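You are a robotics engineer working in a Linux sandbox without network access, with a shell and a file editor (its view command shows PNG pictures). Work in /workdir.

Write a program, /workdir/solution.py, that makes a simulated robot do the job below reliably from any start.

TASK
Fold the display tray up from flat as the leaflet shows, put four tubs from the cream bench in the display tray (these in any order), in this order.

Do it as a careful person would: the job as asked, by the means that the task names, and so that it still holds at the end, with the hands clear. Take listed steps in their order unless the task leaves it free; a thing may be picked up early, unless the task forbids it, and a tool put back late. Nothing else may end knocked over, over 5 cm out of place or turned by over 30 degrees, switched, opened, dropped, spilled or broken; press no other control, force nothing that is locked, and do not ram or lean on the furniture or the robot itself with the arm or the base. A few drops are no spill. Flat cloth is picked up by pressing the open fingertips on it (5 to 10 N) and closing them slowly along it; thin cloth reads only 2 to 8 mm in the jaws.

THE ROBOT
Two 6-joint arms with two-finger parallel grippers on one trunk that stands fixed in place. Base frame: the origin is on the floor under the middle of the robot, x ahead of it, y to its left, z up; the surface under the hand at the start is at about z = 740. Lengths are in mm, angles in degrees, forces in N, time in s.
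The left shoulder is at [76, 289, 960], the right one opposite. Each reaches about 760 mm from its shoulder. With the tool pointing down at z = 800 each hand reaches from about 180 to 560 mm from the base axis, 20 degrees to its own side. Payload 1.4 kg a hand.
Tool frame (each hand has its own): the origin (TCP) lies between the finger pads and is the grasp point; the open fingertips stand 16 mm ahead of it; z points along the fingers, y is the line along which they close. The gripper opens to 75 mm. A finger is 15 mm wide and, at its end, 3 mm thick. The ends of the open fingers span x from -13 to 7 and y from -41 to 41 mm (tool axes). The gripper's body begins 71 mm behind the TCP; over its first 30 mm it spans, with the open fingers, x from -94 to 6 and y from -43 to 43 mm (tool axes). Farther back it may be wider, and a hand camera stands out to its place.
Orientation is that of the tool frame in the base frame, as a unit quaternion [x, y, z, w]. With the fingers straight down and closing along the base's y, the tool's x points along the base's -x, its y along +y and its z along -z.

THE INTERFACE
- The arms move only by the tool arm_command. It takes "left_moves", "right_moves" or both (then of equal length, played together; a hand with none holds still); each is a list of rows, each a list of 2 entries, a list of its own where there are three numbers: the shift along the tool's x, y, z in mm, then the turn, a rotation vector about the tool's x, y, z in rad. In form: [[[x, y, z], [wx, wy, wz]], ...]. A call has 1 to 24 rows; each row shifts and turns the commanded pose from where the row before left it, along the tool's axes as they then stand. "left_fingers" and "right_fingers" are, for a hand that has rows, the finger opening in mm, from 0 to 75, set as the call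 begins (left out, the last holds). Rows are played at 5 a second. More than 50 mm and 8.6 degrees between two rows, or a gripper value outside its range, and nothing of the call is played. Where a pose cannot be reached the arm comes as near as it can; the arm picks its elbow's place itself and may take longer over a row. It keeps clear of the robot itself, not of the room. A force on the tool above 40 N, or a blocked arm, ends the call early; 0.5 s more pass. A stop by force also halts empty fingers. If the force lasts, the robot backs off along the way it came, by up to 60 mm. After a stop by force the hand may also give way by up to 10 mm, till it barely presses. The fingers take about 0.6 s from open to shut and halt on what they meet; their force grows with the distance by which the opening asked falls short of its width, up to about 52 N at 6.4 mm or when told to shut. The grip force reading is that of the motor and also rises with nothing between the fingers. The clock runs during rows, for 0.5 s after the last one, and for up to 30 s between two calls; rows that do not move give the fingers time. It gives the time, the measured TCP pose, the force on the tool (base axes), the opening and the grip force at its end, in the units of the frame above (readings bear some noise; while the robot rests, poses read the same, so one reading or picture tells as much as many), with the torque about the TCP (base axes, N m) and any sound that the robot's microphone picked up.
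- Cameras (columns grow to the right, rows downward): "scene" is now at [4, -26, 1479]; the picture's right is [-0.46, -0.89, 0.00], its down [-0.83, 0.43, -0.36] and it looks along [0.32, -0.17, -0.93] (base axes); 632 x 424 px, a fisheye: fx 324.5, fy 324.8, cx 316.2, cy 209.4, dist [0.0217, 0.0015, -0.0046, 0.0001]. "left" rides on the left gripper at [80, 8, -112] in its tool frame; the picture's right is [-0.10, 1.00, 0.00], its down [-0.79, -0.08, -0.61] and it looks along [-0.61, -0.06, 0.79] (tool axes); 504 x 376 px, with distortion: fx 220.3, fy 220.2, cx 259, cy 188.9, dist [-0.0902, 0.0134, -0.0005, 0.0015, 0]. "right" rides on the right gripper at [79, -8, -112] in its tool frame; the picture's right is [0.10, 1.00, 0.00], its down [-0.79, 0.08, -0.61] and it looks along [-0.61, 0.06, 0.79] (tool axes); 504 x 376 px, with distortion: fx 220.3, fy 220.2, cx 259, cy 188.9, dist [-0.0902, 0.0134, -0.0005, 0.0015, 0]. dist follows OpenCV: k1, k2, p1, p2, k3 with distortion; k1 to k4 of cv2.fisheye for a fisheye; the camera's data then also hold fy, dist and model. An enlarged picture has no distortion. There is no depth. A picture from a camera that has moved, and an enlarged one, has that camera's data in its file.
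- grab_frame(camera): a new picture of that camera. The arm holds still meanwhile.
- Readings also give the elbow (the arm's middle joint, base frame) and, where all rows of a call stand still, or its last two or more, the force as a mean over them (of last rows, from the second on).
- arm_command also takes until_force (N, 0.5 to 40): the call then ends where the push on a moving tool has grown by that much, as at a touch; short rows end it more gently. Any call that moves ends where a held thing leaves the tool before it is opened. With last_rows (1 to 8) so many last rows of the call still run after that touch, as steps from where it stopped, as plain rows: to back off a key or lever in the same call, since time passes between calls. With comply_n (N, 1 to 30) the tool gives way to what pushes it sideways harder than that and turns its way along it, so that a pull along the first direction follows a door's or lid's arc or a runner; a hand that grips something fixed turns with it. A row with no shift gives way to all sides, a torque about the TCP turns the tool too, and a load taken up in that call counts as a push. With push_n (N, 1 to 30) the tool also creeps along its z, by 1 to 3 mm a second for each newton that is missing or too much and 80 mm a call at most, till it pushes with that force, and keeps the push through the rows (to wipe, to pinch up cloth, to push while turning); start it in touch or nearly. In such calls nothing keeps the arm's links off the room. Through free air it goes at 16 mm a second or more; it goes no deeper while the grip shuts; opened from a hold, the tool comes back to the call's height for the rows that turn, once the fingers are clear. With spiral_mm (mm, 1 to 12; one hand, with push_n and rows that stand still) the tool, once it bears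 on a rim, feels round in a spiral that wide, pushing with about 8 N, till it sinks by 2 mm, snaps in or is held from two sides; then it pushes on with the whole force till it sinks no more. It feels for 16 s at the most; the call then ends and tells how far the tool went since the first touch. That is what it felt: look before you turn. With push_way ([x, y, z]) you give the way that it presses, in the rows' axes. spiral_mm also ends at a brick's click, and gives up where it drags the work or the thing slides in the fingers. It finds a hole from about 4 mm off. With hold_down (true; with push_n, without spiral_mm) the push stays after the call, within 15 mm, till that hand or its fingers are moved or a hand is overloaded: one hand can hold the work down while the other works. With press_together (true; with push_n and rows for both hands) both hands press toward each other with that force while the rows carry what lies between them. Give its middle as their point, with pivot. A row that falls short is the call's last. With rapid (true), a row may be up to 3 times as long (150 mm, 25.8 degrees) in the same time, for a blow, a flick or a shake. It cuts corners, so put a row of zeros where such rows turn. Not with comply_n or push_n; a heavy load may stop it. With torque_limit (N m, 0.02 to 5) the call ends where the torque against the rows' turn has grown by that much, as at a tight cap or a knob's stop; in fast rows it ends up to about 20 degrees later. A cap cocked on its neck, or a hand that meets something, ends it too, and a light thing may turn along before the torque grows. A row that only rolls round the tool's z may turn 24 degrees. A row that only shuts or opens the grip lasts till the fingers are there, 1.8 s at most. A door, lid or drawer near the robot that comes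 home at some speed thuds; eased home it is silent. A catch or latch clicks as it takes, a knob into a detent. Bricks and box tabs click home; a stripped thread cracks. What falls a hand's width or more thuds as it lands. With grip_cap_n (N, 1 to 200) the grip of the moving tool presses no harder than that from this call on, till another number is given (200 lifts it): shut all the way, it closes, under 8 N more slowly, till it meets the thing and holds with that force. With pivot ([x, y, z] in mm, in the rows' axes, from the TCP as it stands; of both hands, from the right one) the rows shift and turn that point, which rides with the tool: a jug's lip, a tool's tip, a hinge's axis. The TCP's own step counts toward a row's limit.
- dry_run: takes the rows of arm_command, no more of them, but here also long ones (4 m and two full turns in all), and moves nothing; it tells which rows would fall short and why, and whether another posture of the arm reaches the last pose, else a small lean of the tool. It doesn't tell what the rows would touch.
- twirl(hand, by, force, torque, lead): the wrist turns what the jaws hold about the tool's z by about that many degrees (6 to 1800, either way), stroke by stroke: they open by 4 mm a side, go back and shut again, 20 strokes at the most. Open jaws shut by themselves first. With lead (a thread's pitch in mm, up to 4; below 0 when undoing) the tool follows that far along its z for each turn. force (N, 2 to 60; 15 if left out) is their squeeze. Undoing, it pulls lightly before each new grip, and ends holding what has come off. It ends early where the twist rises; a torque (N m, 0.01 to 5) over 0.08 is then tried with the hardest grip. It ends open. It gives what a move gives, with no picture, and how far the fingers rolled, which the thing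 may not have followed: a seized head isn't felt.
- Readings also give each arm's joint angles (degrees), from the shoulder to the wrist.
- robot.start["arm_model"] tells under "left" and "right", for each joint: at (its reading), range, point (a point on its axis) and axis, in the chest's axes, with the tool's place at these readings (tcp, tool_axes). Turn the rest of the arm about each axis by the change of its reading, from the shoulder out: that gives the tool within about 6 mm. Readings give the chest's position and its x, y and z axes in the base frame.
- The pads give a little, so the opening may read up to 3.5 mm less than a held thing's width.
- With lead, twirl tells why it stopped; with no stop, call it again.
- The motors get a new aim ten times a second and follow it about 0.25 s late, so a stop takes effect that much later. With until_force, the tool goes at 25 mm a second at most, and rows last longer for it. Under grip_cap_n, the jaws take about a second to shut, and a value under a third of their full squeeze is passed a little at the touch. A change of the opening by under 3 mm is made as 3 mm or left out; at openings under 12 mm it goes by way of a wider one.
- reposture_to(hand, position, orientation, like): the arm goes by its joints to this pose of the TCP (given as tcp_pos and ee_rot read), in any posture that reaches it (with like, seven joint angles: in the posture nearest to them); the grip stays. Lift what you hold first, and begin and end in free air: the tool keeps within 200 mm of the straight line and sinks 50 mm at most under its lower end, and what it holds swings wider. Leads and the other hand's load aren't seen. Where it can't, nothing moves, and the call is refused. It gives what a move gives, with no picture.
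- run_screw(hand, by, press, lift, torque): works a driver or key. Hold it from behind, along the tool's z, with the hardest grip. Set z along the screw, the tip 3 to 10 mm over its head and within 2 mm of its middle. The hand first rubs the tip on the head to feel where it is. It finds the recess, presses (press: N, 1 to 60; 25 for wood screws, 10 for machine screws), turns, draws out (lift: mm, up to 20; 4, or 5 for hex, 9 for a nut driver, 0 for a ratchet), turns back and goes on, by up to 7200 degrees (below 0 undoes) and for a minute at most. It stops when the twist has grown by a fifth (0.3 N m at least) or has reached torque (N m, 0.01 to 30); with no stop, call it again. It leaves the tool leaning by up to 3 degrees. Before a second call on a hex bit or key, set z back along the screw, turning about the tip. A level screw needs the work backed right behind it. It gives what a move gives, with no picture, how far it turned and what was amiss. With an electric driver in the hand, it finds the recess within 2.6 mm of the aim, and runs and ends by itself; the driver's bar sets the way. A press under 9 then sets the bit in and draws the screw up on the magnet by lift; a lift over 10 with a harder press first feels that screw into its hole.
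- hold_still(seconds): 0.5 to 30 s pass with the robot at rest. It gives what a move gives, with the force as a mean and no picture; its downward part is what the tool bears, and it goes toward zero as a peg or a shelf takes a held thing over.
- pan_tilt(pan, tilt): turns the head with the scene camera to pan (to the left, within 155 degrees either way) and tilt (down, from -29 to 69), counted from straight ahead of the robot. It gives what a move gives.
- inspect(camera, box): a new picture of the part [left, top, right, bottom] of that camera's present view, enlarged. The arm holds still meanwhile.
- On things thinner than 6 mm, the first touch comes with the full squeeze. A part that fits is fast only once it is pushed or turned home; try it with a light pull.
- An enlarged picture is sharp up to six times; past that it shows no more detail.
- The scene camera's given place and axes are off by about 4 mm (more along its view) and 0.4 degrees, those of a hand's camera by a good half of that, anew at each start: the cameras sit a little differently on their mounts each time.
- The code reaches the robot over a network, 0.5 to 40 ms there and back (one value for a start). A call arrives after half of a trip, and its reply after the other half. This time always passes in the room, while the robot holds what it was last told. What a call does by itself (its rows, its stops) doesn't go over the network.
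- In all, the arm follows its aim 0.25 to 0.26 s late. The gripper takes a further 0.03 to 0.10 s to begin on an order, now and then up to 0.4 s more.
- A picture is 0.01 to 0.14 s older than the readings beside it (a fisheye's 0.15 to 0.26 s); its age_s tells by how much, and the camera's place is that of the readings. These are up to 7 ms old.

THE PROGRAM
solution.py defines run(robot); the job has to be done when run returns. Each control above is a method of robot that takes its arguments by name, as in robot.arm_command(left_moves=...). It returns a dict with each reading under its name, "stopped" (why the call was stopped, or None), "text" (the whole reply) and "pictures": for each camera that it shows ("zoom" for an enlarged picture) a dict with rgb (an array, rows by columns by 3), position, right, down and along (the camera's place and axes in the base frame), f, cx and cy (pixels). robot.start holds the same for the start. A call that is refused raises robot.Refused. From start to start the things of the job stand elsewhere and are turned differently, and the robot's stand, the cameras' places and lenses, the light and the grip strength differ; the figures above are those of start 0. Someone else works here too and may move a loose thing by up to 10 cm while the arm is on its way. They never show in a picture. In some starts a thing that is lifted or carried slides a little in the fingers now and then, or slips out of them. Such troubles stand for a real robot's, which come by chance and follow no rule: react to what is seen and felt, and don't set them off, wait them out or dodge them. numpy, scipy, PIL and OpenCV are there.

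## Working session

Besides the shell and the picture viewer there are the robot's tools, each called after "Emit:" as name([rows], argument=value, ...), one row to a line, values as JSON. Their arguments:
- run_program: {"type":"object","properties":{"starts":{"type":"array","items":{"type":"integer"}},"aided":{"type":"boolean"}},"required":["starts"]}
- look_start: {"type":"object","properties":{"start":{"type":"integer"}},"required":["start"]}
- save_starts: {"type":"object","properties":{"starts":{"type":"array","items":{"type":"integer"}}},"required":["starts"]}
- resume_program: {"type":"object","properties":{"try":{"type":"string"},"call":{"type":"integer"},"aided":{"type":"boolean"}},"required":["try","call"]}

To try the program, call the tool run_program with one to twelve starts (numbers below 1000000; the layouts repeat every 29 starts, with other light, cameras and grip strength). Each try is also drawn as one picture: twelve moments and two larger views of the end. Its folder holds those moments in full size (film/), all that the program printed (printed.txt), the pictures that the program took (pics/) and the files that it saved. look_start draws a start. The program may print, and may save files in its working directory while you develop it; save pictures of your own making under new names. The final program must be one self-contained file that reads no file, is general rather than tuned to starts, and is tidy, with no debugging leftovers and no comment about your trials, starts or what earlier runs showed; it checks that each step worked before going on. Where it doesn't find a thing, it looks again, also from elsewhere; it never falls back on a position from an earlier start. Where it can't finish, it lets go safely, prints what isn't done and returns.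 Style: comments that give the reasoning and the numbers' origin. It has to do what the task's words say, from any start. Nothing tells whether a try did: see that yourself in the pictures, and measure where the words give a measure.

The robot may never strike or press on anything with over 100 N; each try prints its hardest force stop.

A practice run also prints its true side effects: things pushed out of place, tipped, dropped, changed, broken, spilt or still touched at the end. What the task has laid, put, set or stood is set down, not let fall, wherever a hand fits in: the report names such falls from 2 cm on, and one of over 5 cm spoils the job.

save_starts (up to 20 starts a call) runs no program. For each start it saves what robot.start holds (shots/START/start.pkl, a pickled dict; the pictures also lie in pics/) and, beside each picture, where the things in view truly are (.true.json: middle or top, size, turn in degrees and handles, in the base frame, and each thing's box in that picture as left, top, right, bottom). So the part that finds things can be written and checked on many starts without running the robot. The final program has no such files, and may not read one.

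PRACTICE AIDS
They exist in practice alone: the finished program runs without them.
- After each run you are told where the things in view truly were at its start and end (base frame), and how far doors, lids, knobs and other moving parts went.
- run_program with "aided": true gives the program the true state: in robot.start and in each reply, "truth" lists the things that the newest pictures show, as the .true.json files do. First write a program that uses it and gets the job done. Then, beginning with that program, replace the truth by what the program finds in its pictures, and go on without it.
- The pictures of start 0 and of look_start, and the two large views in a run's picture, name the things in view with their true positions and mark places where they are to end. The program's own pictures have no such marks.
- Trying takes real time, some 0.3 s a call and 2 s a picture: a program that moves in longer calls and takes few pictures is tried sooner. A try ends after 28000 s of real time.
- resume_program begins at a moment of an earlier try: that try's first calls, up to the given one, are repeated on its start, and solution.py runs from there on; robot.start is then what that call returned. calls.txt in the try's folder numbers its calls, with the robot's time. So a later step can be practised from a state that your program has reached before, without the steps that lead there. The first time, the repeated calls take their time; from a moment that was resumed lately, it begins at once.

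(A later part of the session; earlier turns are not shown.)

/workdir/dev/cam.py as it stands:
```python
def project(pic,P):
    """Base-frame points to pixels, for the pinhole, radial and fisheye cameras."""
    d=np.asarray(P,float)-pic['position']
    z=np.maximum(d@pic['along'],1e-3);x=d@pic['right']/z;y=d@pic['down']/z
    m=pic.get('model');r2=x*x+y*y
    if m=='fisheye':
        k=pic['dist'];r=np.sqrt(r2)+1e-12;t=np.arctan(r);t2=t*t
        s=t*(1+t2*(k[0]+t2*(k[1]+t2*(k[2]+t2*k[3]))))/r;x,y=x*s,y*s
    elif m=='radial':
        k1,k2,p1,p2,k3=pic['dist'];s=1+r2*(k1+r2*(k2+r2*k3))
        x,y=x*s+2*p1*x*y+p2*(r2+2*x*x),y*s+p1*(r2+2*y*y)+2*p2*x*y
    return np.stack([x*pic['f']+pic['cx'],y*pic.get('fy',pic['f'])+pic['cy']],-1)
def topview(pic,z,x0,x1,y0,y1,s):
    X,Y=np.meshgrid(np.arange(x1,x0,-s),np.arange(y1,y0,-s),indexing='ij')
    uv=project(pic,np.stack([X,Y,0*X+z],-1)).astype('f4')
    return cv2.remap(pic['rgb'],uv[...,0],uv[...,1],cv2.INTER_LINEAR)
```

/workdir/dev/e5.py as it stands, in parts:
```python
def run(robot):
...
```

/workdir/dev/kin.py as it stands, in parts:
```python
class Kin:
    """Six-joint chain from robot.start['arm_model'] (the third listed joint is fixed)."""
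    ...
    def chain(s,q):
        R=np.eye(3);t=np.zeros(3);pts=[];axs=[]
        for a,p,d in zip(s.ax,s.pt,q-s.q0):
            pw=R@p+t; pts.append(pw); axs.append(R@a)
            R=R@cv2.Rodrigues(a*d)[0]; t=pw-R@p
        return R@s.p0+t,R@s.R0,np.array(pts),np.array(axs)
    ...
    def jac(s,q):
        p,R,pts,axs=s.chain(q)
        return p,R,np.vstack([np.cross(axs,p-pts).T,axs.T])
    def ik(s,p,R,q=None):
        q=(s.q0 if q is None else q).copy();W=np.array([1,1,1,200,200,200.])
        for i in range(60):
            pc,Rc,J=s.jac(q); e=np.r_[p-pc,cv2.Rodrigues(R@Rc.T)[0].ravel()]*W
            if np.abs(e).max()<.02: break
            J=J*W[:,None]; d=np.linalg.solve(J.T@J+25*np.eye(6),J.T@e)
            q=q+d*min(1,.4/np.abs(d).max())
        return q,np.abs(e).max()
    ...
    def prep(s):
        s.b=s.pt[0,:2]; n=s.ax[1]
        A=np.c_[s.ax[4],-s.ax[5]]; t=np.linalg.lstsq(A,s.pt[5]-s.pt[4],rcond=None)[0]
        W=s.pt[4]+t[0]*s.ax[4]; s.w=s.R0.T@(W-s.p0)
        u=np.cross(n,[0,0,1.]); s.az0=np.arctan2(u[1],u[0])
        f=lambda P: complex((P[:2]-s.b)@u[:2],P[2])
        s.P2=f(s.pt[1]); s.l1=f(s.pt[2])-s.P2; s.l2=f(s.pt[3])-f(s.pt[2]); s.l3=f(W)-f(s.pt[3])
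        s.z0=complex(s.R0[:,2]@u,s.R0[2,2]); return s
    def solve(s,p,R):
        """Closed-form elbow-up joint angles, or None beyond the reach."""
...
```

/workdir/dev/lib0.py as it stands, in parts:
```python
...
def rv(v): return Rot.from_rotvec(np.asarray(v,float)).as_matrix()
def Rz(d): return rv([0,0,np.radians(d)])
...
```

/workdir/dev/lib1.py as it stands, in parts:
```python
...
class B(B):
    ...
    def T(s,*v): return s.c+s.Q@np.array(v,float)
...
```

```bash
cd /workdir; cat > dev/flat.py <<'E'
from scipy.ndimage import map_coordinates
QUAD=np.array([(0,129.5),(85.3,129.5),(85.3,128),(137,124.5),(162,112),(162,88),(158,84),(136.3,84),(136.3,78.5),(189,76),(189,60),(192,57),(192,29),(189,26),(189,0)],float)
USE=[0,2,3,4,6,8,9,13]
def outline(Q=QUAD,step=4):
    P=[];N=[];I=[]
    for i in USE:
        a,b=Q[i],Q[i+1];L=np.linalg.norm(b-a);t=(b-a)/L;n=np.array([-t[1],t[0]])
        for u in np.arange(2,L-1.9,step):
            for sx in(1,-1):
                for sy in(1,-1): P.append((a+t*u)*[sx,sy]);N.append(n*[sx,sy]);I.append(i)
    return np.c_[P,np.zeros(len(P))],np.c_[N,np.zeros(len(P))],np.array(I)
def tealness(rgb):
    f=cv2.GaussianBlur(rgb.astype('f4'),(0,0),.7)
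    return ((f[...,1]+f[...,2])/2-f[...,0])/(f.sum(-1)+30)
def moved(pic,x):
    "picture whose camera is shifted by x[:3] and turned by x[3:] (rad)"
    o=dict(pic);R=rv(x[3:]);o['position']=pic['position']+x[:3]
    for k in('right','down','along'):o[k]=R@pic[k]
    return o
def find_edges(pic,red,teal,P,N,rad):
    uv=project(pic,P);T=np.cross(N,[0,0,1.]);t=project(pic,P+T)-uv;t/=np.linalg.norm(t,axis=1)[:,None]+1e-9
    n=np.c_[t[:,1],-t[:,0]];n*=np.sign(((project(pic,P+N)-uv)*n).sum(1))[:,None]
    s=np.arange(-rad-4,rad+4.01,.5);S=uv[:,None]+s[None,:,None]*n[:,None]
    g=lambda im:map_coordinates(im,[S[...,1],S[...,0]],order=1,cval=np.nan)
    r,tl=g(red),g(teal)
    d=(r[:,10:-6]-r[:,6:-10]);ok=(tl[:,:-16]>.07)&(tl[:,16:]<.04)&(r[:,16:]>r[:,:-16]+25)
    d=np.nan_to_num(d);sc=np.where(ok,d,0)*(1-.5*np.abs(s[8:-8])/rad);j=sc.argmax(1);i=np.arange(len(j));j=j.clip(1,d.shape[1]-2)
    a,b,c=d[i,j-1],d[i,j],d[i,j+1];off=s[8:-8][j]+.5*np.clip(.5*(a-c)/np.minimum(a-2*b+c,-1e-6),-1,1)
    dd=P-pic['position'];front=(dd@pic['along'])>.5*np.linalg.norm(dd,axis=1)
    return uv+n*off[:,None],n,(sc[i,j]>12)&front
def fit_cam(pic,c,Q,rads=(30,30,20,12,6,3,3),quad=QUAD,TH=2.8):
    P0,N0,I=outline(quad);N=N0@Q.T;P=P0@Q.T+c
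    P[:,2]+=TH*(((pic['position']-P)*N).sum(1)<0)
    red=cv2.GaussianBlur(pic['rgb'][...,0].astype('f4'),(0,0),.6);teal=tealness(pic['rgb']);x=np.zeros(6);sg=np.array([15,15,15,.08,.08,.08])
    for rad in rads:
        e,n,ok=find_edges(moved(pic,x),red,teal,P,N,rad)
        res=lambda x:((project(moved(pic,x),P[ok])-e[ok])*n[ok]).sum(1)
        for it in range(4):
            r=res(x);J=np.array([(res(x+d)-r)/d.sum() for d in np.diag(sg*1e-3)]).T
            sc=max(rad/8,.4);w=1/(1+(r/sc)**2)/sc**2/4
            H=(J.T*w)@J+np.diag(sg**-2.);x=x-np.linalg.solve(H,(J.T*w)@r+x/sg**2)
    r=res(x)
    return x,H,r,I[ok],e[ok],np.linalg.norm(P[ok]-pic['position'],axis=1)/pic['f']
E
cat > t.py <<'E'
import sys
for f in('lib0','cam','kin','flat'):exec(open(f'dev/{f}.py').read())
out={};ims=[]
for run in('010_start24','010_start27'):
    st,z,D,tr=pickle.load(open(f'runs/{run}/cal.pkl','rb'))
    t=[t for t in st['truth'] if t['name']=='display tray'][0];c=np.array([*t['centre'][:2],740.]);Q=Rz(t['yaw'])
    R_=[];out[run]=[]
    for h,l,pic in D:
        x,H,r,I,e,mm=fit_cam(pic,c,Q)
        p=np.array(l[h+'_tcp_pos']);R=Rot.from_quat(l[h+'_ee_rot']).as_matrix();tip=p+R@[0,0,16]
        d=rv(x[3:])@(tip-pic['position'])+pic['position']+x[:3]-tip
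        sd=np.sqrt(np.diag(np.linalg.inv(H)))
        if run.endswith('24'):print(h[0],len(r),'%.2f'%np.median(abs(r)),'dtip',d,'rot',np.degrees(x[3:]),'tool',np.degrees(R.T@x[3:]),'sd %.1f'%sd[:3].max())
        if len(r)>60 and np.median(abs(r))<.5:R_.append(np.c_[I,-r*mm]);out[run].append((h,l,{k:v for k,v in pic.items() if k!='rgb'},x,H))
        im=pic['rgb'][...,::-1].copy()
        for (u,v),k in zip(e,r):cv2.circle(im,(int(u),int(v)),1,(0,0,255) if abs(k)>1 else (0,255,255))
        ims.append(im)
    R_=np.vstack(R_);print(len(out[run]),{i:round(np.median(R_[R_[:,0]==i,1]),2) for i in USE})
pickle.dump(out,open('calfit.pkl','wb'))
cv2.imwrite('m.png',np.vstack([np.hstack(ims[i*3:i*3+3]) for i in range(2)]))
E
python3 t.py
```

```text
r 140 0.14 dtip [-0.8  6.9 -2.6] rot [ 2.6 -1.7  2.7] tool [ 1.1 -2.4 -3.1] sd 1.0
r 153 0.16 dtip [-4.8  6.9 -1.9] rot [ 1.6 -0.7  2.7] tool [-0.  -2.4 -2.1] sd 1.7
r 101 0.17 dtip [ 0.4  9.5 -3.8] rot [ 3.1 -1.2  2.3] tool [-0.9 -2.4 -3. ] sd 1.5
r 214 0.14 dtip [-2.6  7.3 -0.2] rot [ 2.1 -1.6  2.6] tool [-0.5 -2.5 -2.7] sd 1.2
r 130 0.14 dtip [-6.9  9.5 -6. ] rot [ 2.2 -0.5  1.9] tool [ 2.1 -1.7 -1.3] sd 1.5
r 174 0.15 dtip [-2.7  9.2  1.8] rot [ 2.1 -2.   2.7] tool [-2.9  0.5 -2.6] sd 1.3
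r 143 0.11 dtip [-4.3  8.   3.4] rot [ 1.6 -2.9  2.7] tool [-2.6 -1.4 -3. ] sd 2.1
r 145 0.17 dtip [-0.5  5.4  3.3] rot [ 1.4 -2.9  2.7] tool [-3.1 -1.3 -2.6] sd 3.2
r 142 0.10 dtip [-2.   3.2  1.8] rot [ 2.3 -2.8  2.4] tool [-1.2 -2.4 -3.4] sd 1.8
r 266 0.13 dtip [-0.5  6.8  3.7] rot [ 1.6 -2.2  2.6] tool [ 2.4 -1.1 -2.7] sd 0.9
r 199 0.09 dtip [-5.9  8.5 -0.6] rot [ 1.3 -0.5  2.5] tool [-2.5 -0.2 -1.4] sd 0.8
r 137 0.12 dtip [-1.   6.   2.2] rot [ 1.  -2.5  2.2] tool [-2.4 -1.6 -2. ] sd 3.5
r 158 0.14 dtip [-3.1  7.8  2.3] rot [ 1.  -2.1  2.5] tool [-0.1 -2.5 -2.3] sd 1.1
r 208 0.13 dtip [ 0.   7.5 -1.5] rot [ 2.5 -2.6  2.6] tool [-0.2 -3.4 -2.8] sd 0.9
r 211 0.09 dtip [-4.5  9.1 -0.9] rot [ 1.6 -0.8  2.6] tool [-2.3  1.2 -1.7] sd 0.8
r 148 0.15 dtip [-1.9  6.1  2.3] rot [ 1.6 -3.1  2.2] tool [-1.7 -2.2 -3. ] sd 2.5
r 175 0.09 dtip [-1.   4.1  5.5] rot [ 0.7 -3.7  2.8] tool [-2.5 -1.6 -3.7] sd 1.1
r 181 0.15 dtip [-0.9  5.8  3.6] rot [ 2.  -2.   2.7] tool [ 1.9 -1.5 -3.1] sd 1.7
r 193 0.08 dtip [-1.6  7.3  1. ] rot [ 2.  -2.4  3.3] tool [-1.7 -2.6 -3.3] sd 0.6
r 204 0.12 dtip [-5.3  5.5  3.3] rot [ 1.6 -2.5  3.2] tool [-1.7 -2.  -3.4] sd 1.0
r 216 0.13 dtip [-2.1  8.1  4.1] rot [ 1.8 -3.4  2.9] tool [-3.2 -0.2 -3.6] sd 1.1
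r 197 0.14 dtip [-5.7  7.5 -3.1] rot [ 1.7 -0.2  1.7] tool [-0.1 -2.3 -0.8] sd 0.8
r 129 0.11 dtip [-4.3  7.7  0.2] rot [ 1.6 -0.9  3.2] tool [-3.2  0.6 -1.7] sd 2.8
r 189 0.12 dtip [3.3 3.2 0.7] rot [ 1.9 -4.2  1.9] tool [-3.2 -0.1 -3.8] sd 1.1
l 130 0.07 dtip [ 2.5  4.3 -7.1] rot [ 2.2  0.9 -2.3] tool [1.7 0.4 2.8] sd 1.6
l 174 0.21 dtip [ 2.1  3.5 -3.4] rot [ 1.3  1.1 -2. ] tool [0.8 0.8 2.4] sd 0.8
l 136 0.10 dtip [-2.9  2.8 -7.8] rot [ 1.1 -0.2 -2.4] tool [-0.7 -0.6  2.5] sd 2.1
l 254 0.15 dtip [-0.9 -0.3 -3.9] rot [ 0.6 -0.2 -1.9] tool [0.2 0.7 1.8] sd 0.8
l 186 0.13 dtip [ 2.2  2.3 -5.4] rot [ 0.7  1.5 -2. ] tool [0.8 0.4 2.5] sd 1.2
l 188 0.10 dtip [-0.5  4.8 -6.9] rot [ 1.9  0.5 -2.4] tool [-1.4  0.3  2.8] sd 0.9
l 233 0.15 dtip [-0.1 -0.8 -2.5] rot [ 0.1 -0.3 -1.3] tool [0.1 0.3 1.3] sd 1.0
l 137 0.13 dtip [-1.4  3.9 -4.8] rot [ 1.   1.  -2.4] tool [-1.1  0.5  2.6] sd 1.6
l 113 0.12 dtip [-0.2  3.8 -4.8] rot [-0.4 -1.1 -2. ] tool [0.2 0.3 2.3] sd 5.6
l 127 0.09 dtip [ 3.2  2.4 -4. ] rot [-0.4  0.9 -1.7] tool [0.8 0.5 1.6] sd 1.7
l 247 0.10 dtip [ 4.   7.4 -7.4] rot [ 3.2  0.9 -2.1] tool [-0.9  0.9  3.7] sd 0.8
l 161 0.21 dtip [ 2.4  0.9 -2.9] rot [-0.5  0.8 -1.6] tool [0.7 0.1 1.7] sd 0.8
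l 202 0.16 dtip [ 0.4  1.4 -2.7] rot [-0.6 -0.  -1.5] tool [ 0.5 -0.   1.5] sd 0.7
l 199 0.16 dtip [ 0.3  1.6 -4.7] rot [ 0.2  1.4 -2.3] tool [0.9 0.4 2.5] sd 1.1
l 170 0.13 dtip [ 1.3  2.5 -2.2] rot [ 0.5  0.9 -2. ] tool [0.4 1.3 1.9] sd 1.5
l 140 0.10 dtip [ 1.4 -0.2 -0.5] rot [-0.3  1.1 -2. ] tool [-1.   0.7  2. ] sd 2.6
l 159 0.11 dtip [-2.1  4.3 -6. ] rot [ 1.5  1.2 -2.1] tool [-1.4  0.7  2.4] sd 1.5
l 162 0.11 dtip [ 0.5  1.8 -3.5] rot [ 0.9  0.2 -2. ] tool [-1.  -0.3  1.9] sd 2.4
l 239 0.11 dtip [ 0.1  0.5 -2.8] rot [ 0.  -0.4 -1.5] tool [0.4 0.3 1.5] sd 0.6
l 192 0.17 dtip [ 0.6 -0.9 -3.5] rot [-0.9  0.2 -1.7] tool [ 0.5 -0.6  1.8] sd 1.1
l 178 0.14 dtip [ 0.9  1.6 -4.9] rot [-0.3  0.9 -2.3] tool [ 0.8 -0.2  2.4] sd 1.3
l 188 0.14 dtip [ 1.4  4.6 -6. ] rot [ 2.   1.6 -2. ] tool [2.  0.4 2.6] sd 1.1
l 178 0.15 dtip [ 1.8  3.6 -2.8] rot [ 0.3  1.8 -1.8] tool [0.  0.8 2.4] sd 1.1
l 114 0.10 dtip [ 3.9  3.2 -6.6] rot [ 0.4  1.4 -1.7] tool [ 1.3 -0.   1.7] sd 2.8
48 {0: np.float64(0.06), 2: np.float64(-0.35), 3: np.float64(-0.11), 4: np.float64(0.19), 6: np.float64(-1.39), 8: np.float64(0.1), 9: np.float64(0.02), 13: np.float64(0.03)}
48 {0: np.float64(0.06), 2: np.float64(-0.36), 3: np.float64(-0.13), 4: np.float64(0.21), 6: np.float64(-1.35), 8: np.float64(0.13), 9: np.float64(0.04), 13: np.float64(0.05)}
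```

```bash
cd /workdir; cat > t.py <<'E'
import sys
for f in('lib0','cam','kin','flat'):exec(open(f'dev/{f}.py').read())
from scipy.optimize import least_squares
np.set_printoptions(precision=2)
out=pickle.load(open('calfit.pkl','rb'))
def grav(k,q):
    p,R,pts,axs=k.chain(q)
    M=[(1.4,(pts[1]+pts[2])/2,1),(1.0,(pts[2]+pts[3])/2,2),(.45,pts[3]*.5+pts[4]*.5,3),(.4,p+R@[-44,0,-160],4),(.7,p+R@[-35,0,-95],5)]
    return np.array([sum(m*np.cross(c-pts[j],[0,0,-9.81e-3])@axs[j] for m,c,l in M if l>=j) for j in range(6)])
for run,D in out.items():
  st=pickle.load(open(f'runs/{run}/cal.pkl','rb'))[0]
  for h in('right','left'):
    k=Kin(st['arm_model'][h],np.array([0,0,960.])).prep();S=[]
    for hh,l,pic,x,H in D:
        if hh!=h:continue
        p=np.array(l[h+'_tcp_pos']);R=Rot.from_quat(l[h+'_ee_rot']).as_matrix();q=np.radians(l[h+'_joint angles'])[k.IDX]
        J=k.jac(q)[2];cam=pic['position'];Jc=J.copy();Jc[:3]+=np.cross(J[3:].T,cam-p).T
        T=np.eye(6);tip=p+R@[0,0,16]-cam;T[:3,3:]=-np.cross(np.eye(3),tip)
        dq=np.sign(q-S[-1][6]) if S else np.zeros(6)
        S.append((Jc,R,grav(k,q),x,H,T,q,dq,cam))
    for name,use in(('off+mount',[0,1]),('+comp',[0,1,2]),('+lash',[0,1,2,3]),('+dir',[0,1,2,3,4]),('+base',[0,1,2,3,4,5])):
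        A=[];y=[];raw=[]
        for Jc,R,g,x,H,T,q,dq,cam in S:
            Bm=np.eye(6);Bm[:3,3:]=np.cross(np.eye(3),cam-[60,300 if h=='left' else -300,920])
            blocks=[Jc*np.radians(2),np.kron(np.eye(2),R)*[2,2,2,.004,.004,.004],Jc*g*np.radians([0,.2,.2,.5,.5,.5]),Jc*np.tanh(g/.1)*np.radians(.5),Jc*dq*np.radians(.3),Bm*[3,3,3,.01,.01,.01]]
            a=np.hstack([blocks[i] for i in use]);C=np.linalg.inv(H)*.25+np.diag([.3,.3,.3,.002,.002,.002])**2;L=np.linalg.cholesky(np.linalg.inv(C)).T
            A.append(L@a);y.append(L@x);raw.append((a,x,T))
        A=np.vstack(A);y=np.concatenate(y);w=np.linalg.solve(A.T@A+np.eye(A.shape[1]),A.T@y)
        e=np.array([(x-a@w) for a,x,T in raw]);et=np.array([T@(x-a@w) for a,x,T in raw])
        print(run[-2:],h[0],name,'tip',et[:,:3].std(0),'rot',np.degrees(e[:,3:]).std(0),'chi %.1f'%np.std(y-A@w))
        if name=='+dir':print('    off',w[:6]*2,'mount',w[6:9]*2,w[9:12]*.23,'\n    comp',w[12:18]*[0,.2,.2,.5,.5,.5],'lash',w[18:24]*.5,'dir',w[24:30]*.3)
E
python3 t.py
```

```text
24 r off+mount tip [1.08 1.94 1.65] rot [0.26 0.34 0.33] chi 3.0
24 r +comp tip [1.   1.76 1.19] rot [0.28 0.36 0.33] chi 2.7
24 r +lash tip [1.   1.76 1.19] rot [0.29 0.34 0.31] chi 2.6
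24 r +dir tip [0.96 1.8  1.17] rot [0.27 0.31 0.24] chi 2.5
    off [ 0.69 -2.92  3.21 -4.45 -0.36 -1.96] mount [ 0.75  1.35 -4.08] [-0.25 -0.13 -0.04] 
    comp [ 0.    0.16 -0.04 -0.44 -0.13  0.06] lash [ 0.   -0.18  0.2   0.25  0.    0.56] dir [-0.   -0.13 -0.07 -0.07 -0.12 -0.14]
24 r +base tip [0.89 1.11 1.02] rot [0.22 0.22 0.23] chi 1.8
24 l off+mount tip [1.57 1.7  1.44] rot [0.37 0.33 0.25] chi 2.9
24 l +comp tip [1.13 1.38 1.32] rot [0.32 0.31 0.25] chi 2.4
24 l +lash tip [1.11 1.39 1.33] rot [0.31 0.32 0.26] chi 2.4
24 l +dir tip [0.96 1.17 0.97] rot [0.24 0.34 0.22] chi 1.9
    off [-0.44  0.2  -0.26  1.11 -0.35 -2.58] mount [-0.33 -0.85  4.18] [ 0.03 -0.26  0.05] 
    comp [ 0.    0.04 -0.1   0.66 -0.94 -0.01] lash [ 0.    0.01 -0.02  0.02  0.12 -0.08] dir [-0.05 -0.1   0.13 -0.11 -0.24 -0.2 ]
24 l +base tip [0.86 0.95 0.86] rot [0.25 0.32 0.21] chi 1.6
27 r off+mount tip [1.47 1.34 0.81] rot [0.31 0.34 0.39] chi 2.4
27 r +comp tip [1.27 1.18 0.83] rot [0.33 0.33 0.38] chi 2.2
27 r +lash tip [1.26 1.17 0.84] rot [0.34 0.32 0.37] chi 2.2
27 r +dir tip [1.2  1.13 0.78] rot [0.3  0.28 0.28] chi 1.9
    off [-0.42  0.5  -0.74  0.48  0.49  2.42] mount [ 3.14  0.57 -5.55] [-0.16 -0.35  0.03] 
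    comp [ 0.    0.02  0.05  0.28 -0.22  0.03] lash [ 0.    0.03 -0.05  0.14 -0.14  0.26] dir [-0.07 -0.07 -0.02 -0.12 -0.18 -0.22]
27 r +base tip [1.09 1.18 0.73] rot [0.31 0.28 0.28] chi 1.8
27 l off+mount tip [1.16 1.23 1.73] rot [0.33 0.33 0.29] chi 2.7
27 l +comp tip [1.1  1.3  1.46] rot [0.31 0.29 0.3 ] chi 2.4
27 l +lash tip [1.08 1.31 1.46] rot [0.29 0.3  0.3 ] chi 2.4
27 l +dir tip [0.99 1.11 1.11] rot [0.27 0.28 0.24] chi 1.9
    off [ 0.31 -1.78  1.67 -1.53 -0.39 -4.24] mount [-0.83  1.57 -4.32] [-0.18 -0.45  0.  ] 
    comp [ 0.    0.15 -0.19  0.53 -0.41  0.02] lash [ 0.   -0.11  0.1   0.06  0.16  0.17] dir [ 0.   -0.24 -0.04 -0.11 -0.25 -0.2 ]
27 l +base tip [0.84 1.13 1.1 ] rot [0.24 0.26 0.25] chi 1.7
```

```bash
cd /workdir; cat > dev/est.py <<'E'
from scipy.ndimage import map_coordinates
TH=3.0
def _panels():
    out={'base':(None,None,None,[(-88.3,-81.5),(88.3,-81.5),(88.3,81.5),(-88.3,81.5)])}
    for w,sy in(('N',-1),('F',1)):
        out[w]=('base',(0,81.5*sy,TH/2),(sy,0,0),[(x,y*sy) for x,y in[(-85.3,81.5),(85.3,81.5),(85.3,129.5),(-85.3,129.5)]])
        for e,sx in(('L',-1),('R',1)):
            out[w+e]=(w,(85*sx,0,TH/2),(0,-sx,0),[(x*sx,y*sy) for x,y in[(85,84),(158,84),(162.2,88),(162.2,112),(137,124.2),(85,127.6)]])
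    for e,sx in(('L',-1),('R',1)):
        for n,par,x0,x1,y0,y1 in((e,'base',88.3,136.3,82.8,82.8),(e+'t',e,136.3,143.1,78.6,78.6),(e+'i',e+'t',143.1,189,78.6,76.1)):
            out[n]=(par,(x0*sx,0,TH/2),(0,-sx,0),[(x0*sx,-y0),(x1*sx,-y1),(x1*sx,y1),(x0*sx,y0)])
    return out
PANELS=_panels();HINGES=[n for n in PANELS if n!='base']
def panel_frames(ang):
    F={'base':(np.eye(3),np.zeros(3))}
    for n,a in zip(HINGES,ang):
        par,piv,ax,_=PANELS[n];R,t=F[par];M=cv2.Rodrigues(np.array(ax,float)*a)[0]
        F[n]=(R@M,R@(piv-M@piv)+t)
    return F
def _samples(step=5):
    S={}
    for n,(_,_,_,poly) in PANELS.items():
        P=[];T=[];poly=np.array(poly,float)
        for a,b in zip(poly,np.roll(poly,-1,0)):
            L=np.linalg.norm(b-a);k=int(L/step)
            for u in (np.arange(k)+.5)/max(k,1):
                p=a+(b-a)*u
                if abs(p[0])>188 and 24<abs(p[1])<62: continue
                P.append([*p,0]);T.append([*(b-a)/L,0])
        S[n]=(np.array(P),np.array(T))
    return S
SAMPLES=_samples()
def tray_points(t):
    "edge samples (lower face, upper face, tangent) in the base frame for the tray state t = x, y, yaw, angles"
    Q=Rz(np.degrees(t[2]));c=np.array([t[0],t[1],740.]);lo=[];hi=[];tn=[]
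    for n,(R,o) in panel_frames(t[3:]).items():
        P,T=SAMPLES[n];R=Q@R;p=P@R.T+Q@o+c;lo.append(p);hi.append(p+R[:,2]*TH);tn.append(T@R.T)
    return lo,hi,tn
def tealness(rgb):
    f=cv2.GaussianBlur(rgb.astype('f4'),(0,0),.7)
    return ((f[...,1]+f[...,2])/2-f[...,0])/(f.sum(-1)+30)
def moved(pic,x):
    o=dict(pic);R=cv2.Rodrigues(np.array(x[3:],float))[0];o['position']=pic['position']+x[:3]
    for k in('right','down','along'):o[k]=R@pic[k]
    return o
def in_view(pic,P):
    d=P-pic['position'];return d@pic['along']>.5*np.linalg.norm(d,axis=1)
def tray_mask(pic,lo,hi):
    mask=np.zeros(pic['rgb'].shape[:2],'u1')
    for a,b in zip(lo,hi):
        P=np.vstack([a,b]);P=P[in_view(pic,P)]
        if len(P)>2: cv2.fillConvexPoly(mask,cv2.convexHull(np.round(project(pic,P)*8).astype('i4')),1,shift=3)
    return mask
def silhouette(pic,t):
    lo,hi,tn=tray_points(t);mask=tray_mask(pic,lo,hi);lo,hi,tn=map(np.vstack,(lo,hi,tn))
    a,b=project(pic,lo),project(pic,hi);d=project(pic,lo+tn)-a;L=np.linalg.norm(d,axis=1);n=np.c_[d[:,1],-d[:,0]]/(L[:,None]+1e-9)
    good=in_view(pic,lo)&(L>.25*pic['f']/np.linalg.norm(lo-pic['position'],axis=1));I=[];U=[];N=[];UV=[]
    for s in(1,-1):
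        up=((b-a)*n).sum(1)*s>0;uv=np.where(up[:,None],b,a);ok=good.copy()
        for k in(2,5):
            q=uv+s*k*n;ok&=map_coordinates(mask,[q[:,1],q[:,0]],order=0,cval=1)==0
        I.append(np.flatnonzero(ok));U.append(up[ok]);N.append(s*n[ok]);UV.append(uv[ok])
    return np.concatenate(I),np.concatenate(U),np.vstack(UV),np.vstack(N)
def find_edges(red,teal,uv,n,rad):
    s=np.arange(-rad-4,rad+4.01,.5);S=uv[:,None]+s[None,:,None]*n[:,None]
    r,tl=(map_coordinates(im,[S[...,1],S[...,0]],order=1,cval=np.nan) for im in(red,teal))
    d=np.nan_to_num(r[:,10:-6]-r[:,6:-10]);ok=(tl[:,:-16]>.07)&(tl[:,16:]<.04)&(r[:,16:]>r[:,:-16]+25)
    sc=np.where(ok,d,0)*(1-.5*np.abs(s[8:-8])/rad);j=sc.argmax(1).clip(1,d.shape[1]-2);i=np.arange(len(j))
    a,b,c=d[i,j-1],d[i,j],d[i,j+1];off=s[8:-8][j]+.5*np.clip(.5*(a-c)/np.minimum(a-2*b+c,-1e-6),-1,1)
    return uv+n*off[:,None],sc[i,j]>10
def gravity(k,q):
    p,R,pts,axs=k.chain(q)
    M=[(1.4,(pts[1]+pts[2])/2,1),(1.0,(pts[2]+pts[3])/2,2),(.45,(pts[3]+pts[4])/2,3),(.4,p+R@[-44,0,-160],4),(.7,p+R@[-35,0,-95],5)]
    return np.array([sum(m*np.cross(c-pts[j],[0,0,-9.81e-3])@axs[j] for m,c,l in M if l>=j) for j in range(6)])
def shift_to(d):
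    "maps a small motion (shift, turn) of one point of a body to that of the point d away"
    T=np.eye(6);T[:3,3:]=np.cross(d,np.eye(3)).T*-1;return T
class Est:
    ARM={'left':slice(0,24),'right':slice(24,48)};SCENE=slice(48,54);TRAY=slice(54,69);SLIP=slice(69,75)
    def __init__(s,K):
        r=np.radians;s.K=K
        arm=np.r_[r([1,2,2,2.5,1,2.5]),r([.01,.15,.15,.5,.5,.3]),[2,2,2],r([.4,.4,.4]),[1.5,1.5,3],r([.25]*3)]
        s.x=np.zeros(75);s.P=np.diag(np.r_[arm,arm,[3,3,5],r([.4]*3),[50,50,.3],[1e-4]*12,np.ones(6)]**2)
    def arm_map(s,h,p,R):
        k=s.K[h];q=k.solve(p,R)
        if q is None:q=k.ik(p,R)[0]
        J=k.jac(q)[2];A=np.zeros((6,75));A[:,s.ARM[h]][:,:18]=np.c_[J,J*gravity(k,q),shift_to(p-k.pt[0])];return A
    def true(s,h,p,R):
        e=s.arm_map(h,p,R)@s.x;return p+e[:3],rv(e[3:])@R
    def aim(s,h,p,R):
        a,B=p,R
        for _ in range(2):
            e=s.arm_map(h,a,B)@s.x;a,B=p-e[:3],rv(-e[3:])@R
        return a,B
    def cam_map(s,pic,h=None,pose=None):
        if h is None:
            A=np.zeros((6,75));A[:,s.SCENE]=np.eye(6)
        else:
            p,R=pose;A=s.arm_map(h,p,R);A[:,s.SLIP]=np.eye(6);A=shift_to(pic['position']-p)@A
            C=np.c_[pic['right'],pic['down'],pic['along']] if 0 else R@MOUNT[h]
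            A[:,s.ARM[h]][:,18:]=np.kron(np.eye(2),C)
        return A
    def reset(s,idx,sd,val=None):
        idx=np.arange(75)[idx];s.P[idx,:]=0;s.P[:,idx]=0;s.P[idx,idx]=np.square(sd)
        if val is not None:s.x[idx]=val
    def update(s,pic,h=None,pose=None,rads=(24,24,12,6,3,3),slip=1):
        A=s.cam_map(pic,h,pose);s.reset(s.SLIP,np.r_[[.6]*3,np.radians([.25]*3)]*slip,0)
        M=np.vstack([A,np.eye(75)[s.TRAY]]);z0=M@s.x;C=M@s.P@M.T;Ci=np.linalg.inv(C);z=z0.copy()
        red=cv2.GaussianBlur(pic['rgb'][...,0].astype('f4'),(0,0),.6);teal=tealness(pic['rgb'])
        free=np.flatnonzero(np.sqrt(np.diag(C))>2e-4);px=pic['f']/220 if h else pic['f']/900
        for rad in rads:
            cam=moved(pic,z[:6]);I,U,uv,n=silhouette(cam,z[6:])
            if len(I)<10:return None
            e,ok=find_edges(red,teal,uv,n,max(rad*px,3));total=len(I);I,U,e,n=I[ok],U[ok],e[ok],n[ok]
            if len(I)<10:return None
            def pts(t):
                lo,hi,_=tray_points(t);return np.where(U[:,None],np.vstack(hi)[I],np.vstack(lo)[I])
            res=lambda z,P:((project(moved(pic,z[:6]),P)-e)*n).sum(1)
            P=pts(z[6:]);r=res(z,P);J=np.zeros((len(r),21))
            for j in free:
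                d=np.zeros(21);d[j]=1e-4;J[:,j]=(res(z+d,P if j<6 else pts((z+d)[6:]))-r)/1e-4
            sc=max(rad/6,.6)*px;dz=np.zeros(21)
            for _ in range(5):
                w=1/(1+((r+J@dz)/sc)**2)/sc**2/3;H=(J.T*w)@J
                dz=-np.linalg.solve(H+Ci,(J.T*w)@r+Ci@(z-z0))
            z=z+dz;r=r+J@dz
        G=s.P@M.T@Ci;s.x=s.x+G@(z-z0);s.P=s.P-G@(C-np.linalg.inv(H+Ci))@G.T;s.P=(s.P+s.P.T)/2
        s.dbg=(e,r/px,moved(pic,z[:6]))
        return int((abs(r)<px).sum()),total
MOUNT={h:np.c_[unit([-.1*g,.995,0]),unit([-.786,-.08*g,-.613]),unit([-.61,-.063*g,.79])] for h,g in(('left',1),('right',-1))}
E
sed -i 's/^def unit.*//' dev/lib1.py; cat >> dev/cam.py <<'E'
def unit(v): v=np.asarray(v,float);return v/np.linalg.norm(v)
E
cat > t.py <<'E'
import sys
for f in('lib0','cam','kin','est'):exec(open(f'dev/{f}.py').read())
np.set_printoptions(precision=2)
print(shift_to(np.array([1.,0,0]))@[0,0,0,0,0,1])
ims=[]
for run in('010_start24','010_start27'):
    st,z,D,tr=pickle.load(open(f'runs/{run}/cal.pkl','rb'))
    K={h:Kin(st['arm_model'][h],np.array([0,0,960.])).prep() for h in('left','right')}
    t=[t for t in st['truth'] if t['name']=='display tray'][0]
    E=Est(K);E.x[54:57]=[*t['centre'][:2],np.radians(t['yaw'])]
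    print(E.update(z['pictures']['zoom']),E.x[54:56],np.degrees(E.x[56]))
    errs=[]
    for i,(h,l,pic) in enumerate(D):
        p=np.array(l[h+'_tcp_pos']);R=Rot.from_quat(l[h+'_ee_rot']).as_matrix();t0=time.time()
        a=E.true(h,p,R)[0]-np.r_[E.x[54:56],0];r=E.update(pic,h,(p,R));b=E.true(h,p,R)[0]+E.x[69:72]-np.r_[E.x[54:56],0]
        errs.append(np.linalg.norm(a-b))
        if i%24 in (3,23):print(h,r,E.x[E.ARM[h]][18:21],np.sqrt(np.diag(E.P))[E.ARM[h]][18:21],E.x[54:56],round(time.time()-t0,2))
    print(np.round(errs,1))
    pickle.dump((E.x,E.P),open(f'cal{run[-2:]}.pkl','wb'))
    for h,l,pic in (D[3],D[30]):
        p=np.array(l[h+'_tcp_pos']);R=Rot.from_quat(l[h+'_ee_rot']).as_matrix()
        C=R@MOUNT[h];m=E.x[E.ARM[h]][18:];cam=moved(pic,np.r_[C@m[:3],C@m[3:]])
        for sg in(1,-1):
            u=project(cam,p+R@[0,sg*39,5]);S=10
            M=np.array([[S,0,200-S*u[0]],[0,S,230-S*u[1]]]);im=cv2.warpAffine(pic['rgb'][...,::-1],M,(400,400),flags=cv2.INTER_CUBIC)
            im=((im/255.)**.6*255).astype('u1').copy()
            for P in([6.5,37.5,16],[6.5,40.5,16],[-6,37.5,16],[-6,40.5,16],[6.5,37.5,0],[6.5,37.5,8]):
                v=M@np.r_[project(cam,p+R@(np.array(P)*[1,sg,1])),1];cv2.circle(im,(int(v[0]),int(v[1])),3,(0,0,255),-1)
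            ims.append(im)
cv2.imwrite('m.png',np.vstack([np.hstack(ims[i*4:i*4+4]) for i in range(2)]))
E
python3 t.py
```

```text
[0. 1. 0. 0. 0. 1.]
(221, 227) [406.16   4.3 ] -101.63340850449212
right (155, 210) [ 1.18  0.8  -1.93] [1.07 1.02 1.8 ] [408.96   5.79] 0.04
right (132, 153) [ 1.66  0.89 -1.93] [0.58 0.57 0.63] [410.57   7.81] 0.03
left (180, 201) [-0.79 -0.82  2.98] [0.86 0.97 1.51] [407.27  11.62] 0.04
left (80, 90) [-0.54 -1.32  1.75] [0.58 0.53 0.57] [405.11  12.99] 0.03
[ 4.2  2.3  2.7  2.2  1.1  1.4  1.7  1.2  1.2  1.5  1.   1.7  1.2  1.1  1.   0.4  0.9  0.8  0.9  0.8  1.3  0.4  0.8  0.9 11.4  8.2  1.7  3.6  1.5  0.1  0.8
  1.   1.7  0.7  1.6  1.   1.2  1.5  1.3  0.7  1.   1.1  0.3  1.5  0.6  1.1  0.5  1.9]
(220, 224) [419.48  18.99] -114.44438397547452
right (106, 132) [ 0.6   1.26 -2.81] [1.04 1.16 1.69] [417.39  20.5 ] 0.04
right (74, 92) [ 0.89  0.69 -5.93] [0.58 0.56 0.62] [416.26  19.14] 0.03
left (138, 161) [ 1.55  3.14 -2.24] [0.84 0.91 1.35] [419.15  16.6 ] 0.04
left (176, 207) [ 2.19  3.51 -3.52] [0.58 0.54 0.56] [419.2   16.98] 0.04
[ 5.4  4.5  4.1  1.9  2.4  0.6  1.   0.9  1.2  0.7  1.6  2.1  1.5  1.2  0.4  0.6  1.3  1.2  0.6  0.9  0.4  1.1  1.   2.3 10.6  3.   9.8  1.3  0.8  0.9  1.2
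  1.6  1.2  0.9  1.7  1.1  0.9  1.1  1.4  1.3  0.7  1.3  0.7  0.5  0.4  1.5  1.2  1. ]
```

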